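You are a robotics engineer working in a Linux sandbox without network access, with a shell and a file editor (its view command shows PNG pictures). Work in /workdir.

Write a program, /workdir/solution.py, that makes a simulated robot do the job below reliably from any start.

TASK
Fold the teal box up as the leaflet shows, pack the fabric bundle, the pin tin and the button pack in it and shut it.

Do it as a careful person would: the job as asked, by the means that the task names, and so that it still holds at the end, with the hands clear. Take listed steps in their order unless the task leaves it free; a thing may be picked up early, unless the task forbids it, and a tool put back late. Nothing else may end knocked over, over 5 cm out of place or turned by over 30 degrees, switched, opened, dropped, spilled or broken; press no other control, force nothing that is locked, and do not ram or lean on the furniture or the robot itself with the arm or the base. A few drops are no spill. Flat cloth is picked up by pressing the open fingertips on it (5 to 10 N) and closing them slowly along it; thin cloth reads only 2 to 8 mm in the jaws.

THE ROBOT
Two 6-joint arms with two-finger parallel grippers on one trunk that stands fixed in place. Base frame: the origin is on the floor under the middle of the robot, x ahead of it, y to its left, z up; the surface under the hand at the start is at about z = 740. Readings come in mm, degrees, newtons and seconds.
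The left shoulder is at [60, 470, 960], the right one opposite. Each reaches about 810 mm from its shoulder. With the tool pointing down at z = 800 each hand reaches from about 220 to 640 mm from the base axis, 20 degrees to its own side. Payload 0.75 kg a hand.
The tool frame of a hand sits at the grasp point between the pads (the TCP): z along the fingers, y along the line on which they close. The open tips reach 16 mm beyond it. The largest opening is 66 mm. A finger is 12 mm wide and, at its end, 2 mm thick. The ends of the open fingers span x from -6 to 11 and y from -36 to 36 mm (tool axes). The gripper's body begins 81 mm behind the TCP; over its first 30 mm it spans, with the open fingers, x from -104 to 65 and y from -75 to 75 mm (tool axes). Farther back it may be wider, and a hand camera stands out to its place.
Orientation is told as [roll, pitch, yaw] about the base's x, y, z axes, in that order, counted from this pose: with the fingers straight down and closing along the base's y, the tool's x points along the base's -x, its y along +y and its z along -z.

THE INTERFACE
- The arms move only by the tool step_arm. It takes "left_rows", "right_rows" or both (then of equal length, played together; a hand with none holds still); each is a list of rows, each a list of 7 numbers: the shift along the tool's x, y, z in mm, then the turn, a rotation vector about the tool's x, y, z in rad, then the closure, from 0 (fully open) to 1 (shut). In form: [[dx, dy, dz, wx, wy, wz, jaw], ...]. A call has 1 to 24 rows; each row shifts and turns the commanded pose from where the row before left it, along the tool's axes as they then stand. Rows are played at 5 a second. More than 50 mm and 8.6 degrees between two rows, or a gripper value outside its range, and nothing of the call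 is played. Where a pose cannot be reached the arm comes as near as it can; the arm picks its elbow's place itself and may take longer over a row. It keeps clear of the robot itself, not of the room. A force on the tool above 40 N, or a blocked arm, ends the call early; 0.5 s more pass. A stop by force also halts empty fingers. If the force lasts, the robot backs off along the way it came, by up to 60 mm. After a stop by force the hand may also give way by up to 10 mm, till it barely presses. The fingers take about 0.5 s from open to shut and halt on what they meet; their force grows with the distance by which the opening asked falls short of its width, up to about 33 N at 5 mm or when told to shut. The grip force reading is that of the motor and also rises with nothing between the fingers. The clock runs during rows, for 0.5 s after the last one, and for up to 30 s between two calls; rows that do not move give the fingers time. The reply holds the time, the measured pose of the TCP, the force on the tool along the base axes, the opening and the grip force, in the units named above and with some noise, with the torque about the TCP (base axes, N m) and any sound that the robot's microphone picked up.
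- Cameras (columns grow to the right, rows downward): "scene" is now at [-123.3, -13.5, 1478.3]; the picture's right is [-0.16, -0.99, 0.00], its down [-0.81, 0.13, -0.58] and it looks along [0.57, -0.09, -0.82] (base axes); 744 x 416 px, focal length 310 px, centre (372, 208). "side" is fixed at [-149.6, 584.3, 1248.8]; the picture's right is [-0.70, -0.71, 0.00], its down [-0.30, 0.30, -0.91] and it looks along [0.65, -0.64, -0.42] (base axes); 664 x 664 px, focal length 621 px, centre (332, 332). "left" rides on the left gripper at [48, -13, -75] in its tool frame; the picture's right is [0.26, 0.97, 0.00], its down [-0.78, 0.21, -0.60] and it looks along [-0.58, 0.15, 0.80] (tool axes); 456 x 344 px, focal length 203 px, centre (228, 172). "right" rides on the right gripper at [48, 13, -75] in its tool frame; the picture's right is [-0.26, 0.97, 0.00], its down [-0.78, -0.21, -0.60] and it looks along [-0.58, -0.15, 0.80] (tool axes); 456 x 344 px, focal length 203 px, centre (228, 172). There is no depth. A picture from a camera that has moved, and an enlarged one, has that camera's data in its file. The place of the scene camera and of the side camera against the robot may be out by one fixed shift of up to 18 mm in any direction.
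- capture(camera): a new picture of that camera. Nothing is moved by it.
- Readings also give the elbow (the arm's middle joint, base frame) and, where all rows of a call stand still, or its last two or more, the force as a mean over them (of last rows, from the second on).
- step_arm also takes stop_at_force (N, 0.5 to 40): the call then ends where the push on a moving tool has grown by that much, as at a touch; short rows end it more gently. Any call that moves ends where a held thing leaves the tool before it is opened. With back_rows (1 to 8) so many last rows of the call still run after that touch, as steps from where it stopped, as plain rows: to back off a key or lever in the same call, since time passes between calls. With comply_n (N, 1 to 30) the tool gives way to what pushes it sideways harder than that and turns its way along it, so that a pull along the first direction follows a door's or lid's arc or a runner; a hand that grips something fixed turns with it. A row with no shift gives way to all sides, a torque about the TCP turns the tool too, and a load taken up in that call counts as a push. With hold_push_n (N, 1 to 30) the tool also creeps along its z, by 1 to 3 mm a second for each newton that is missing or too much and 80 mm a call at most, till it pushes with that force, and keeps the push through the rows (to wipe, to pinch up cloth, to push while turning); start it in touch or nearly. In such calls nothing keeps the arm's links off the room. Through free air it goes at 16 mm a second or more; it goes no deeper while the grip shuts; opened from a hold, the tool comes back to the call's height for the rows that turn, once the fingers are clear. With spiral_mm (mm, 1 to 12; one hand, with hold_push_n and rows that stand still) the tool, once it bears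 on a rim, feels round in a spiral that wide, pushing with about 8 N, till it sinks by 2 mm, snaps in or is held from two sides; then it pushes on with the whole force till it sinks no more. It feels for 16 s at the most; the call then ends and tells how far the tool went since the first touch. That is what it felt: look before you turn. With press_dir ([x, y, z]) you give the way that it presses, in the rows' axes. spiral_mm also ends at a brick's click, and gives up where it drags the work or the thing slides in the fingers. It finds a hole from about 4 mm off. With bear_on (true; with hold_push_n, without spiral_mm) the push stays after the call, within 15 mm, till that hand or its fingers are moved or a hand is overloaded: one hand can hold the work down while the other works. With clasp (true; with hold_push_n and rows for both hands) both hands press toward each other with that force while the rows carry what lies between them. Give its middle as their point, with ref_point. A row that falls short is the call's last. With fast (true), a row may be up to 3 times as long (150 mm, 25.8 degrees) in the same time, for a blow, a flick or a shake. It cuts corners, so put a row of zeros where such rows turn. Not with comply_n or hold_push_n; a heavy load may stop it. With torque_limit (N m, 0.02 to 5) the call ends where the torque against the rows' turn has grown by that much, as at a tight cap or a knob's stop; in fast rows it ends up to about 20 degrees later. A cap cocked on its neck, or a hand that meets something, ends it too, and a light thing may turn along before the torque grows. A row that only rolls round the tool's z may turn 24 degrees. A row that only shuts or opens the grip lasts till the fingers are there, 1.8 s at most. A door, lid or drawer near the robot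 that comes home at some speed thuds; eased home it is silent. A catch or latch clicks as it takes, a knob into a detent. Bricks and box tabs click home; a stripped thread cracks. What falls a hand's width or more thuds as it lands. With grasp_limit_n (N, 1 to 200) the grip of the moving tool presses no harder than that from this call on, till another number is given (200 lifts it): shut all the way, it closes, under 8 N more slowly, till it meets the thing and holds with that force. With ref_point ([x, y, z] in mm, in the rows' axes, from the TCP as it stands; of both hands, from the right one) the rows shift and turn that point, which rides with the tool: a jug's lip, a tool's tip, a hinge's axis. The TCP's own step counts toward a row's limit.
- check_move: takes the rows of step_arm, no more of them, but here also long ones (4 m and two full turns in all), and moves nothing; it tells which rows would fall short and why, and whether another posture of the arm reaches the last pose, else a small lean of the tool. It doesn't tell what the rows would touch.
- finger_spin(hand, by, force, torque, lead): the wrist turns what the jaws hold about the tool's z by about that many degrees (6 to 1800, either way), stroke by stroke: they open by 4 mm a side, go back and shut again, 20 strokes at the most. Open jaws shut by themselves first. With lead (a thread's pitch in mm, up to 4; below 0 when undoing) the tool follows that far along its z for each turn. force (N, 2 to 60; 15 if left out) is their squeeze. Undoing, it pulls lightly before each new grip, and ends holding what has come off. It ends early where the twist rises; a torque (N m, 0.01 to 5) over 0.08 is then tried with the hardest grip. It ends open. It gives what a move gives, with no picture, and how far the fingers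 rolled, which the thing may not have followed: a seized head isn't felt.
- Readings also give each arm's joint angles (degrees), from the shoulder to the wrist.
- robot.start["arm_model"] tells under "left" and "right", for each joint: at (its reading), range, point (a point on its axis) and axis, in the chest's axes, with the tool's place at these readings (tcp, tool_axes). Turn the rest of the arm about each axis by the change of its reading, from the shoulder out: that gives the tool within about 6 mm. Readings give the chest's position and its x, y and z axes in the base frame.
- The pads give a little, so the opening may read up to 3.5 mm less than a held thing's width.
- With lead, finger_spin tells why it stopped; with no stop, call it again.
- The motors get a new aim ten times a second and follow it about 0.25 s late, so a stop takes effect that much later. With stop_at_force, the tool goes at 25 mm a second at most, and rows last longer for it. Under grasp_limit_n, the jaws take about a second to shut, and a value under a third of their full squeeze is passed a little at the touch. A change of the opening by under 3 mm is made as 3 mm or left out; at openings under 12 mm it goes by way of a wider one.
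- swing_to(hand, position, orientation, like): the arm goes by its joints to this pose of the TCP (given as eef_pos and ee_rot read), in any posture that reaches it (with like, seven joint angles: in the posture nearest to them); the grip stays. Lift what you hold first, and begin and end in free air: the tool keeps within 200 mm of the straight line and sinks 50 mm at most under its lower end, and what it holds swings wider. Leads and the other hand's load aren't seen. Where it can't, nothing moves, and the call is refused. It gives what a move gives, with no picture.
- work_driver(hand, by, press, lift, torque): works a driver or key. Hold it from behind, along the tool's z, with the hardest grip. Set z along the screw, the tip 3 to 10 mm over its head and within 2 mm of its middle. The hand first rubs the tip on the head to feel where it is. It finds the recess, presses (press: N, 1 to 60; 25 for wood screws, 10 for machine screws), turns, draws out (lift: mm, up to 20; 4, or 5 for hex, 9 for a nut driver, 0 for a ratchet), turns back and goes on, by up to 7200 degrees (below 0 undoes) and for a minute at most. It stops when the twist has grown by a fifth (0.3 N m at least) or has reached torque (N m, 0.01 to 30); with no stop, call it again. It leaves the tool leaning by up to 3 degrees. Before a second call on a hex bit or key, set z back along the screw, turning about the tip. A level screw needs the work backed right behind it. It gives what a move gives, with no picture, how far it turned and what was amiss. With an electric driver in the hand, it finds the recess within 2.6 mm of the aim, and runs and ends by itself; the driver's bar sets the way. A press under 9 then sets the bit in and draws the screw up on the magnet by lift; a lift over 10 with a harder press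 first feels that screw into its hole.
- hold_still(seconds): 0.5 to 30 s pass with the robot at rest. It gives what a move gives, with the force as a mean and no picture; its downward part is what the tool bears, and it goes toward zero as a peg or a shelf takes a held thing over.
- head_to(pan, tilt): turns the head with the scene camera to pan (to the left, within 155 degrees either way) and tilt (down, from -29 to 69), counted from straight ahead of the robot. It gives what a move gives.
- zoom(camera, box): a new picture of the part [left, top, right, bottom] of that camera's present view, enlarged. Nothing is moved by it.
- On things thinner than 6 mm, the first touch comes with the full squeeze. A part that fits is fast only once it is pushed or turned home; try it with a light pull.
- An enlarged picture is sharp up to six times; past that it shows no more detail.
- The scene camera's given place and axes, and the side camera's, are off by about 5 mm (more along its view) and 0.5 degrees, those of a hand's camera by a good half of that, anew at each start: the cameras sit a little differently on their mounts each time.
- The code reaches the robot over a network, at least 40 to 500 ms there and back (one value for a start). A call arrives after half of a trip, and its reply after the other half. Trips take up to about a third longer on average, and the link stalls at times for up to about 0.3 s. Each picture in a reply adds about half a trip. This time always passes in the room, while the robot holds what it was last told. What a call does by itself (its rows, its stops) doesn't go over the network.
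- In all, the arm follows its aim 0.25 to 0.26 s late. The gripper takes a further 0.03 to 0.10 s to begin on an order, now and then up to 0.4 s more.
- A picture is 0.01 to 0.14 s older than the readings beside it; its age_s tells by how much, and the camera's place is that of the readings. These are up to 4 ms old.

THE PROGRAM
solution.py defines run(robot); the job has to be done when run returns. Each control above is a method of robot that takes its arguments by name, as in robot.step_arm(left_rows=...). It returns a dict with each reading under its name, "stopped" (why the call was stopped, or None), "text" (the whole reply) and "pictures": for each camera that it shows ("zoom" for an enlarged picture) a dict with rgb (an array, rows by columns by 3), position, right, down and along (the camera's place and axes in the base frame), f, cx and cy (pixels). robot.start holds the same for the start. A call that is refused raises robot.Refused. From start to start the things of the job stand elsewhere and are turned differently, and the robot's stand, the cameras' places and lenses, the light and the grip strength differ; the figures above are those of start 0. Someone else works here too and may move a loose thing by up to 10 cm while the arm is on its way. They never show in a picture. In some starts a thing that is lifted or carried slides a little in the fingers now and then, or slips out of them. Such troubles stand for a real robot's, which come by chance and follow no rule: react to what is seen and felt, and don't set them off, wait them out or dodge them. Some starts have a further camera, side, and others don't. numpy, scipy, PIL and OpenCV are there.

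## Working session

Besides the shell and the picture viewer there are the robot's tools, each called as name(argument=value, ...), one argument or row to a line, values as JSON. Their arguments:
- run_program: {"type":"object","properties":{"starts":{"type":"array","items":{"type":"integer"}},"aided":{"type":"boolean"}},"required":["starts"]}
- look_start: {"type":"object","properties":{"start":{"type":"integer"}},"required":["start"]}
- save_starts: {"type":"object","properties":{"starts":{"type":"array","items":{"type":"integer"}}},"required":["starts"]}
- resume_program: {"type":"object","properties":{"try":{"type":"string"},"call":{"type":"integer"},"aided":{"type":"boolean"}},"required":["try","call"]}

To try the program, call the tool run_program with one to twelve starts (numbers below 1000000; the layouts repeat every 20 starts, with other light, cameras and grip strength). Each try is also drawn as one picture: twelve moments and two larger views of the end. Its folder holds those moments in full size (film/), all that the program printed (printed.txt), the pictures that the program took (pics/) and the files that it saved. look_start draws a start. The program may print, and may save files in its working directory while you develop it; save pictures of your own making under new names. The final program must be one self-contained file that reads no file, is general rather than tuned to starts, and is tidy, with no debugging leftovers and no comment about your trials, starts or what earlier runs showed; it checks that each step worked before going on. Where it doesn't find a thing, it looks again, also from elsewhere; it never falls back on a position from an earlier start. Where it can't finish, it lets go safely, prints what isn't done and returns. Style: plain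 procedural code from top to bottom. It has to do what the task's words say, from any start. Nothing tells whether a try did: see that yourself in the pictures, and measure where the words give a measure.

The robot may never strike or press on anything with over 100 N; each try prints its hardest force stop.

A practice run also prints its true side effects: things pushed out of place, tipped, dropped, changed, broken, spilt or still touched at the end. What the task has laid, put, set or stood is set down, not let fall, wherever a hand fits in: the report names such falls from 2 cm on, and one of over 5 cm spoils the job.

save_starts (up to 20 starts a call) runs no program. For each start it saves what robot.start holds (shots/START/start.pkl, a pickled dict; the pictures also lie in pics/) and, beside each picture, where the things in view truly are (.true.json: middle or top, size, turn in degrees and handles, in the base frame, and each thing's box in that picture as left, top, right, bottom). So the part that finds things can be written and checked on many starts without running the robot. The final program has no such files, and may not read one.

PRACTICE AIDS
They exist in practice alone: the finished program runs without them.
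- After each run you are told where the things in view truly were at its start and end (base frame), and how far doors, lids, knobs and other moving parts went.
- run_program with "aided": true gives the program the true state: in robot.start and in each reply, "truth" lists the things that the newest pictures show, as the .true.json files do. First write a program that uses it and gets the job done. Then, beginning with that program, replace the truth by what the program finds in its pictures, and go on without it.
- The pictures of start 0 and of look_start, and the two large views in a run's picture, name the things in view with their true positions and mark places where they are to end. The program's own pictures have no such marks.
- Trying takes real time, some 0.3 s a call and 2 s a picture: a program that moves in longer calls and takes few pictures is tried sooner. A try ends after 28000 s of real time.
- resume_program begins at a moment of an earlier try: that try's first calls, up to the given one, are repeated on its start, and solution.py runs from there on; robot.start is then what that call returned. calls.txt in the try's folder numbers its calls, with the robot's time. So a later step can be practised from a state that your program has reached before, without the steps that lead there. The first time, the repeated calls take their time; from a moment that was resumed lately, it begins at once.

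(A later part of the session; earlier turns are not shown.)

View /workdir/runs/057_start4/film.png

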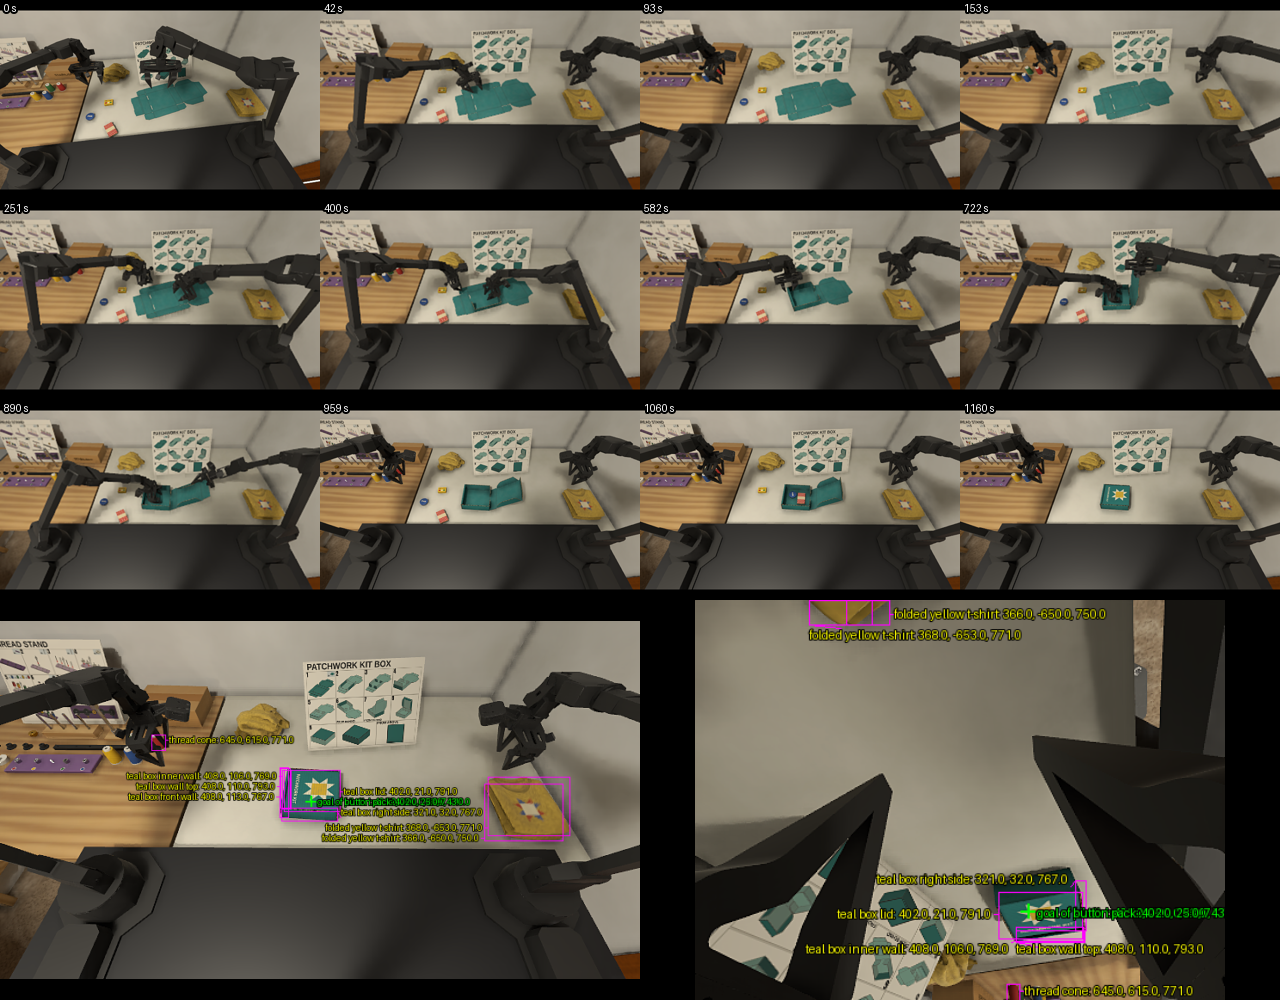

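```bash
cd /workdir && ls . dev bak && wc -l dev/base.py dev/look.py dev/track.py dev/fold.py dev/pack.py dev/dbg.py dev/f1.py && cat mk.py dev/f1.py dev/dbg.py
```

```text
.:
bak
dev
ed.py
lf.sh
lg.py
mk.py
mont.py
pics
runs
shots
solution.py
start0
sumlog.py

bak:
dev057

dev:
a1.py
a2.py
a3.py
a4.py
a5.py
a6.py
base.py
dbg.py
e1.py
e10.py
e11.py
e12.py
e13.py
e14.py
e15.py
e16.py
e17.py
e18.py
e19.py
e2.py
e20.py
e21.py
e22.py
e23.py
e24.py
e25.py
e26.py
e27.py
e28.py
e29.py
e3.py
e30.py
e31.py
e32.py
e33.py
e34.py
e4.py
e5.py
e6.py
e7.py
e8.py
e9.py
f1.py
fake.py
fold.py
fold_old.py
g1.py
g2.py
g3.py
g4.py
g5.py
g6.py
geo.py
kin.py
lib0.py
lidx.py
look.py
olddata.py
pack.py
rect.py
t1.py
te.py
ti.py
tp.py
tr.py
track.py
tt.py
tv.py
vis.py
  361 dev/base.py
  306 dev/look.py
  214 dev/track.py
  591 dev/fold.py
  286 dev/pack.py
   58 dev/dbg.py
   11 dev/f1.py
 1827 total
#!/usr/bin/env python3
"""mk.py exp.py [run call] : builds solution.py from dev parts; with run+call embeds that checkpoint (resume(r) restores it)"""
import sys,base64,glob,pickle,os,zlib
parts=[p for p in ('base','look','track','fold','pack') if os.path.exists(f'dev/{p}.py')]
s=''.join(open(f'dev/{p}.py').read() for p in parts)+open('dev/dbg.py').read()
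if len(sys.argv)>2:
    f=glob.glob(f'runs/{sys.argv[2]}*/ck{sys.argv[3]}.pkl')[0]; st=pickle.load(open(f,'rb'))
    for k,v in list(st.items()):
        if k.endswith(' view'): st[k]=dict(v,rgb=v['rgb']*0)
    st.pop('dcam',None)
    import numpy as np
    for h in('left','right'): st[h]['push']=np.r_[st[h]['push'],0,0,0][:6]
    s+=f'''
CK={base64.b64encode(zlib.compress(pickle.dumps(st)))!r}
def resume(r):
    global robot
    import base64,zlib
    robot=Counting(r); NC[0]={sys.argv[3]}; state.update(pickle.loads(zlib.decompress(base64.b64decode(CK)))); state['outline']=outline_map()
'''
    print(f)
open('solution.py','w').write(s+open(sys.argv[1]).read())
def job():
    state.update(fold={},loose=CREASES,items={},tried=[])
    log('cal',calibrate()); locate()
    raise_sides()
    tuck_ears()
    close_front()
    prepare_lid()
    state['packing']=1; pack(); state['packing']=0
    close_box()
def run(r):
    begin(Counting(r)); guarded(job)
import pickle, time
np.set_printoptions(precision=1, suppress=True, linewidth=200)
TRUE={}; NC=[0]; DATA=[]; VERBOSE=[True]
NAMES={'right side':'near side','left side':'far side','right front ear':'near front ear','left front ear':'far front ear','right back ear':'near back ear','left back ear':'far back ear',
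 'front wall':'front','wall top':'top','inner wall':'inner','back wall':'back','lid':'lid','lid flap':'flap','right lid wing':'near wing','left lid wing':'far wing'}
SHORT={'near side':'RS','far side':'LS','near front ear':'RFE','far front ear':'LFE','near back ear':'RBE','far back ear':'LBE','front':'FW','top':'WT','inner':'IW','back':'BW','lid':'L','flap':'LF','near wing':'RW','far wing':'LW'}
class Counting:
    def __init__(s,r): s.r=r; s.start=r.start; s.Refused=r.Refused
    def __getattr__(s,k):
        f=getattr(s.r,k)
        def g(**kw):
            o=f(**kw); NC[0]+=1
            if k=='step_arm': TRUE.clear()
            if 'truth' in o and o.get('pictures'):
                TRUE.update({t['name']:t for t in o['truth']})
            if o.get('stopped'): log('  stopped:',o['stopped'][:90])
            if o.get('heard'): log('  heard:',o['heard'])
            return o
        return g
def log(*a):
    open('log.txt','a').write(f'[{NC[0]}] '+' '.join(map(str,a))+'\n')
def true_fold(): return {NAMES[n[9:]]:t['now'] for n,t in TRUE.items() if n[9:] in NAMES and 'now' in t}
def truth_line():
    t=TRUE.get('teal box'); f=true_fold()
    if state.get('packing') and not at_rest('left'): return str([(n[:3],[int(x) for x in TRUE[n]['centre']],TRUE[n]['tilt']) for n in ITEMS if n in TRUE])+f" tip {tip('left')[0].round()}"
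    return (f"box {[int(x) for x in t['centre']]} y{t['yaw']:.0f} t{t['tilt']} " if t else '')+' '.join(f"{SHORT[n]}={f[n]:.0f}" for n in SHORT if n in f and abs(f[n])>1.5)
def hands_line():
    c,B=state['box']; o=[]
    for h in HANDS:
        p,R=tip(h); g=goal(h)
        if not at_rest(h): o.append(f"{h[0]} p={(B.T@(p-c)).round().astype(int)} e={(B.T@(p-g[0])).round().astype(int)} F={(B.T@np.array(state['reply'][h+'_wrist_force'])).round().astype(int)} w={state['reply'][h+'_width']}")
    return ' | '.join(o)
def debug(tag):
    if not VERBOSE[0]: return
    take('scene',*((tip('left')[0],180) if state.get('packing') else (on_box(0,-70,40),105) if folded('inner')<90 or folded('front')<80 else (on_box(0,80,70),180)))
    log(' ',tag+':',truth_line(),'|',hands_line())
def checkpoint():
    pickle.dump({k:v for k,v in state.items() if k not in('outline',) and not k.startswith('_')},open(f'ck{NC[0]}.pkl','wb'))
def seen(pictures,place,found,free,share):
    import sys
    tag=sys._getframe(2).f_code.co_name; t=TRUE.get('teal box'); f=true_fold()
    err=np.r_[place[:2]-t['centre'][:2],np.degrees(wrap(place[2]-np.radians(t['yaw'])))] if t else None
    log(f"{tag}: at {place[:2].round().astype(int)} y{np.degrees(place[2])%360:.0f} err {err} t{t and t['tilt']} ag {share:.2f} "+' '.join(f"{SHORT[n]}={found[n]:.0f}/{f.get(n,np.nan):.0f}" for n in free)+' ; '+' '.join(f"{SHORT[n]}={f[n]:.0f}" for n in f if n not in free and abs(f[n]-found.get(n,0))>4))
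    pickle.dump(dict(tag=tag,pics=[{k:p[k] for k in('rgb','at','axes','f','cx','cy')} for p in pictures],prior=(box_place(),dict(state['fold'])),place=place,found=found,free=free,truth=dict(TRUE),true_fold=f),open(f'loc{NC[0]}.pkl','wb'))
    if share>0.86:
        state.update(box=blank_frame(place),fold=found); checkpoint()
def guarded(f):
    import traceback
    try: f()
    except Exception as e:
        fr=[x for x in traceback.extract_tb(e.__traceback__) if x.name not in('move','guarded','repeat_until','<lambda>')]
        print('FAILED',NC[0],repr(e)[:150],[f'{x.name}:{x.lineno}' for x in fr[-3:]]); log('FAILED',repr(e))
        try: debug('failed')
        except Exception: pass
    print('end',NC[0],truth_line())
def spotted(camera,name,fits):
    t=TRUE.get(name)
    log(f"  {camera} {name}: "+' '.join(f"{s:.2f} {p[:2].round().astype(int)} {np.degrees(p[2])%180:.0f}" for s,p in fits[:2]), t and f"true {[int(x) for x in t['centre']]} {t['yaw']%180:.0f} t{t['tilt']}")
```

```bash
cd /workdir && cat dev/base.py
```

```text
import itertools
import re

import numpy as np
import cv2
from scipy import ndimage
from scipy.optimize import least_squares
from scipy.spatial.transform import Rotation

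HANDS = ("left", "right")
TABLE = 740.0
DOWN = np.diag([-1.0, 1.0, -1.0])

robot = None
state = {}


class Trouble(Exception):
    pass


# ---------------------------------------------------------------- small geometry

def turn(v):
    return cv2.Rodrigues(np.asarray(v, float))[0]


def turn_of(R):
    return Rotation.from_matrix(R).as_rotvec()


def rx(a):
    c, s = np.cos(a), np.sin(a)
    return np.array([[1, 0, 0], [0, c, -s], [0, s, c]])


def ry(a):
    c, s = np.cos(a), np.sin(a)
    return np.array([[c, 0, s], [0, 1, 0], [-s, 0, c]])


def rz(a):
    c, s = np.cos(a), np.sin(a)
    return np.array([[c, -s, 0], [s, c, 0], [0, 0, 1]])


def unit(v):
    v = np.asarray(v, float)
    return v / np.linalg.norm(v)


def wrap(a):
    return (a + np.pi) % (2 * np.pi) - np.pi


def sind(a):
    return np.sin(np.radians(a))


def cosd(a):
    return np.cos(np.radians(a))


# ---------------------------------------------------------------- arm model

SHOULDER = {"left": np.array([60.0, 470.0, 960.0]), "right": np.array([60.0, -470.0, 960.0])}
UPPER_ARM = np.array([59.55, 0.0, 300.0])
FOREARM = 300.0
HAND = 199.7
FLANGE = np.array([[0, 0, 1.0], [0, 1, 0], [-1, 0, 0]])
TIP = np.array([3.0, 0.0, 16.0])
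OPENING = 66.0
STIFFNESS = np.array([43, 265, 227, 10.4, 37, 10.4])
LIMITS = np.radians([[-175, -104, 2, -175, -105, -175], [175, 70, 178, 175, 126, 175]])


def chain(hand, q):
    """Elbow, wrist, TCP and tool axes for the joint angles q."""
    upper = rz(q[0]) @ ry(q[1])
    elbow = SHOULDER[hand] + upper @ UPPER_ARM
    fore = upper @ ry(q[2] - np.pi / 2)
    wrist = elbow + FOREARM * fore[:, 0]
    R = fore @ rx(q[3]) @ ry(q[4]) @ rx(q[5]) @ FLANGE
    return elbow, wrist, wrist + HAND * R[:, 2], R


def push_lead(hand, q, push):
    """How far the aim must lead each joint for the fingertips to push with a force and a torque (N, N mm)."""
    elbow, wrist, p, R = chain(hand, q)
    p = p + R @ TIP
    across = rz(q[0])[:, 1]
    fore = unit(wrist - elbow)
    joints = [(SHOULDER[hand], [0, 0, 1]), (SHOULDER[hand], across), (elbow, across), (wrist, fore),
              (wrist, turn(fore * q[3]) @ across), (wrist, R[:, 2])]
    return np.array([(np.cross(p - at, push[:3]) + push[3:]) @ axis for at, axis in joints]) / 1000 / STIFFNESS


def joints_for(hand, p, R, like):
    """Joint angles of a TCP pose, in the wrist posture nearest to `like`; None if out of reach."""
    w = p - HAND * R[:, 2] - SHOULDER[hand]
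    out = np.hypot(w[0], w[1])
    d = np.hypot(out, w[2])
    a = np.linalg.norm(UPPER_ARM)
    if d > a + FOREARM - 0.01:
        return None
    q0 = np.arctan2(w[1], w[0])
    rise = np.arctan2(w[2], out)
    q1 = np.pi / 2 - rise - np.arccos((a * a + d * d - FOREARM ** 2) / (2 * a * d)) - np.arctan2(UPPER_ARM[0], UPPER_ARM[2])
    dip = np.arccos((FOREARM ** 2 + d * d - a * a) / (2 * FOREARM * d)) - rise
    M = (rz(q0) @ ry(dip)).T @ R @ FLANGE.T
    wrist = np.array([np.arctan2(M[1, 0], -M[2, 0]), np.arccos(np.clip(M[0, 0], -1, 1)), np.arctan2(M[0, 1], M[0, 2])])
    both = [like[3:] + wrap(w - like[3:]) for w in (wrist, wrist * [1, -1, 1] + [np.pi, 0, np.pi])]
    return np.r_[q0, q1, dip - q1 + np.pi / 2, min(both, key=lambda w: np.abs(w - like[3:]).sum())]


def read_pose(hand, reply):
    R = Rotation.from_euler("xyz", reply[hand + "_ee_rot"], degrees=True).as_matrix() @ DOWN
    return np.array(reply[hand + "_eef_pos"], float), R


def read_joints(hand, reply):
    mirror = [-1, 1, 1, 1, 1, 1] if hand == "left" else [1, 1, 1, 1, 1, 1]
    told = np.radians(np.array(reply[hand + "_joint angles"])[[0, 1, 3, 4, 5, 6]]) * mirror
    if hand == "left":
        told[[3, 5]] *= -1
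    q = joints_for(hand, *read_pose(hand, reply), told)
    return told if q is None or abs(told[4]) < 0.1 else q


def tip_pose(hand, q):
    """Where the point between the fingertips truly is at the read joint angles q."""
    arm = state[hand]
    _, _, p, R = chain(hand, q + arm["offset"])
    return p + arm["shift"] + R @ TIP, R


def tip_joints(hand, p, R, like):
    arm = state[hand]
    q = joints_for(hand, p - arm["shift"] - R @ TIP, R, like + arm["offset"])
    return None if q is None else q - arm["offset"]


def tip(hand):
    return tip_pose(hand, state[hand]["q"])


def joint_load(hand, q):
    """Share of its usual gravity load that each joint bears; friction grows with it."""
    elbow, wrist, p, _ = chain(hand, q)
    out = np.array([np.cos(q[0]), np.sin(q[0]), 0])
    e, w, g = ((x - SHOULDER[hand]) @ out for x in (elbow, wrist, (wrist + p) / 2))
    shoulder = (0.85 * e + 0.45 * w + 0.9 * g) / 815
    bend = (0.45 * (w - e) + 0.9 * (g - e)) / 365
    return np.array([1, 0.25 + 0.75 * shoulder, 0.25 + 0.75 * bend, 1, 1, 1])


# ---------------------------------------------------------------- moving

def begin(the_robot):
    global robot
    robot = the_robot
    state.update(reply=robot.start, fold={}, clicks=0, carrying=False)
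    for hand in HANDS:
        q = read_joints(hand, robot.start)
        state[hand] = dict(q=q, goal=q, aim=read_pose(hand, robot.start), way=np.zeros(6), trim=np.zeros(6), gap=OPENING, push=np.zeros(6),
                           lag=np.radians([[0.18, 0.8, 0.55, 0.0, 0.48, 0.3], [-0.18, -1.3, -0.85, -0.5, -0.48, 0.0]]),
                           offset=np.zeros(6), shift=np.zeros(3), mount=np.zeros(6))


def note(reply):
    state["reply"] = reply
    state["clicks"] += reply.get("heard", "").count("click")
    for hand in HANDS:
        state[hand]["q"] = read_joints(hand, reply)


def joint_lead(hand, q, way):
    """How far the aim must lead each joint to overcome its friction."""
    lag = state[hand]["lag"]
    return (lag.mean(0) + way * (lag[0] - lag[1]) / 2) * joint_load(hand, q)


def row_to(hand, q, gap, push):
    """The row that takes the aim to where the joints come to stand at q."""
    arm = state[hand]
    way = np.clip(arm["way"] + (q - arm["goal"]) / np.radians([0.1, 0.15, 0.25, 0.3, 0.3, 0.3]), -1, 1)
    arm["trim"] = arm["trim"] * np.clip(1 - np.abs(way - arm["way"]), 0, 1) * np.exp(-np.abs(q - arm["goal"]) / 0.2)
    arm.update(way=way, goal=q, gap=gap, push=push)
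    _, _, p, R = chain(hand, q + joint_lead(hand, q, way) + push_lead(hand, q, push) + arm["trim"])
    p0, R0 = arm["aim"]
    arm["aim"] = (p, R)
    return np.r_[R0.T @ (p - p0), turn_of(R0.T @ R), np.clip(1 - gap / OPENING, 0, 1)]


def split_row(row, n):
    step = turn(row[3:6] / n)
    rows, shift = [], row[:3] / n
    for _ in range(n):
        rows.append([float(x) for x in np.r_[shift, row[3:6] / n, row[6]]])
        shift = step.T @ shift
    return rows


def take_up(hand):
    """After a call that ended early: goes on from where the hand stands."""
    state[hand].update(goal=state[hand]["q"], aim=read_pose(hand, state["reply"]), way=np.zeros(6), trim=np.zeros(6), push=np.zeros(6))


def play(tracks, **options):
    """Plays lists of (joint angles, finger gap, push), of equal length for both hands; returns why it ended early."""
    rows, owner = {hand: [] for hand in tracks}, []
    for index, points in enumerate(zip(*tracks.values())):
        long = [row_to(hand, *point) for hand, point in zip(tracks, points)]
        n = max(1 + int(max(np.linalg.norm(r[:3]) / 49, np.linalg.norm(r[3:6]) / 0.148)) for r in long)
        owner += [index] * n
        for hand, row in zip(tracks, long):
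            rows[hand] += split_row(row, n)
    for k in range(0, len(owner), 24):
        note(robot.step_arm(**{hand + "_rows": rows[hand][k:k + 24] for hand in rows}, **options))
        short = [key + str(value) for key, value in state["reply"].items() if "out of reach" in key]
        stopped = state["reply"]["stopped"] or (short[0] if short else None)
        if stopped:
            held = {hand: [(state[hand]["goal"], state[hand]["gap"], state[hand]["push"])] * (owner[-1] + 1) for hand in HANDS}
            for hand in HANDS:
                take_up(hand)
            row = re.search(r"row (\d+)", stopped)
            if "left the tool" in stopped and not state["carrying"]:
                rest = owner[min(k + int(row.group(1)), len(owner) - 1)] if row else owner[-1]
                return play({hand: tracks.get(hand, held[hand])[rest:] for hand in HANDS}, **options)
            return stopped
    return None


def goal(hand):
    return (*tip_pose(hand, state[hand]["goal"]), state[hand]["gap"], state[hand]["push"])


def lay_out(paths, speed, swivel):
    """Joint tracks along straight lines through the stations (tip point, tool axes, finger gap)."""
    last = {hand: goal(hand) for hand in paths}
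    q = {hand: state[hand]["goal"] for hand in paths}
    tracks = {hand: [] for hand in paths}
    for k in range(max(map(len, paths.values()))):
        ends = {hand: path[min(k, len(path) - 1)] for hand, path in paths.items()}
        ends = {hand: (*end[:3], np.concatenate([*end[3:], np.zeros(6)])[:6]) for hand, end in ends.items()}
        twist = {hand: turn_of(last[hand][1].T @ ends[hand][1]) for hand in paths}
        n = max(1 + int(max(np.linalg.norm(ends[h][0] - last[h][0]) / speed, np.linalg.norm(twist[h]) / np.radians(swivel),
                            np.linalg.norm((ends[h][3] - last[h][3])[:3]) / 4)) for h in paths)
        for hand in paths:
            (p0, R0, g0, f0), (p1, _, g1, f1) = last[hand], ends[hand]
            for s in np.arange(1, n + 1) / n:
                q[hand] = tip_joints(hand, p0 + s * (p1 - p0), R0 @ turn(s * twist[hand]), q[hand])
                if q[hand] is None or (q[hand] < LIMITS[0]).any() or (q[hand] > LIMITS[1]).any():
                    raise Trouble(f"the {hand} hand can't reach {np.round(p1)}")
                tracks[hand].append((q[hand], g0 + s * (g1 - g0), f0 + s * (f1 - f0)))
        last = ends
    return tracks


def learn_friction(hand):
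    arm = state[hand]
    aim = joints_for(hand, *arm["aim"], arm["q"])
    if aim is None:
        return
    seen = (aim - arm["q"]) / joint_load(hand, arm["q"])
    for j in range(6):
        if abs(arm["way"][j]) == 1:
            side = int(arm["way"][j] < 0)
            arm["lag"][side, j] += 0.3 * np.clip(seen[j] - arm["lag"][side, j], -0.012, 0.012)


def settle(hands, within=1.0, tries=4):
    """Corrects the aim in free air until the fingertips stand where they should."""
    for _ in range(tries):
        tracks = {}
        for hand in hands:
            arm = state[hand]
            if np.linalg.norm(tip(hand)[0] - goal(hand)[0]) <= within:
                continue
            miss = arm["goal"] - arm["q"]
            acts = np.abs(miss) > np.radians([0.04, 0.04, 0.06, 0.12, 0.12, 0.5])
            same = miss * arm["way"] > 0
            before = joint_lead(hand, arm["goal"], arm["way"])
            arm["way"] = np.where(acts, np.sign(miss), arm["way"])
            change = joint_lead(hand, arm["goal"], arm["way"]) - before
            arm["trim"] = np.where(acts, np.where(same, arm["trim"] + miss - change, -0.12 * change), arm["trim"])
            tracks[hand] = [(arm["goal"], arm["gap"], arm["push"])] * 2
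        if not tracks:
            return
        play(tracks)


def posture(hand, p, R):
    """The usual joint angles for a pose of the fingertips; None if there are none."""
    q = tip_joints(hand, p, R, np.radians([0, 0, 0, 0, 60, 0]))
    if q is not None and q[4] < 0 and abs(q[3]) > np.pi / 3:
        q = tip_joints(hand, p, R, q * [1, 1, 1, 1, -1, 1] + [0, 0, 0, np.pi, 0, np.pi])
    if q is not None:
        q = wrap(q)
    return None if q is None or (q < LIMITS[0]).any() or (q > LIMITS[1]).any() else q


def lay_out_by_joints(paths, speed):
    """Joint tracks that go from station to station with all joints turning evenly."""
    last = {hand: (state[hand]["goal"], state[hand]["gap"]) for hand in paths}
    tracks = {hand: [] for hand in paths}
    for k in range(max(map(len, paths.values()))):
        ends = {}
        for hand, path in paths.items():
            p, R, gap = path[min(k, len(path) - 1)][:3]
            ends[hand] = (posture(hand, p, R), gap)
            if ends[hand][0] is None:
                raise Trouble(f"the {hand} hand can't reach {np.round(p)}")
        n = max(1 + int(max(np.linalg.norm(tip_pose(h, ends[h][0])[0] - tip_pose(h, last[h][0])[0]) / speed,
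                            np.abs(ends[h][0] - last[h][0]).max() / 0.14)) for h in paths)
        for hand in paths:
            (q0, g0), (q1, g1) = last[hand], ends[hand]
            tracks[hand] += [(q0 + s * (q1 - q0), g0 + s * (g1 - g0), np.zeros(6)) for s in np.arange(1, n + 1) / n]
        last = ends
    return tracks


def move(speed=35, swivel=7, within=None, swing=False, **paths):
    options = {k: paths.pop(k) for k in list(paths) if k not in HANDS}
    paths = {hand: path if isinstance(path, list) else [path] for hand, path in paths.items()}
    tracks = lay_out_by_joints(paths, speed) if swing else lay_out(paths, speed, swivel)
    if within:
        for track in tracks.values():
            track.append(track[-1])
    stopped = play(tracks, **options)
    if stopped:
        raise Trouble(stopped)
    if within:
        for hand in paths:
            learn_friction(hand)
        settle(list(paths), within)


def axes(along, across):
    """Tool axes with the fingers along `along` and closing as nearly as can be along `across`."""
    z = unit(along)
    y = unit(np.asarray(across, float) - z * (z @ across))
    return np.array([np.cross(y, z), y, z]).T



def leaning(hand, p, lean, roll=0):
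    """Tool axes at p whose top leans toward the hand's own shoulder, rolled about the fingers."""
    heading = np.arctan2(*(p - SHOULDER[hand])[1::-1])
    return rz(heading) @ ry(np.radians(-lean)) @ DOWN @ rz(np.radians(roll))


def wrist_reach(hand, p, R):
    return np.linalg.norm(p - (HAND + TIP[2]) * R[:, 2] - SHOULDER[hand])


def felt_force(hand):
    """The force at the fingertips that explains best why the joints fall short of their goal."""
    arm = state[hand]
    leads = np.array([push_lead(hand, arm["goal"], f) for f in np.eye(6)[:3]]).T
    return np.r_[np.linalg.lstsq(leads, arm["goal"] - arm["q"], rcond=None)[0], 0, 0, 0]
```

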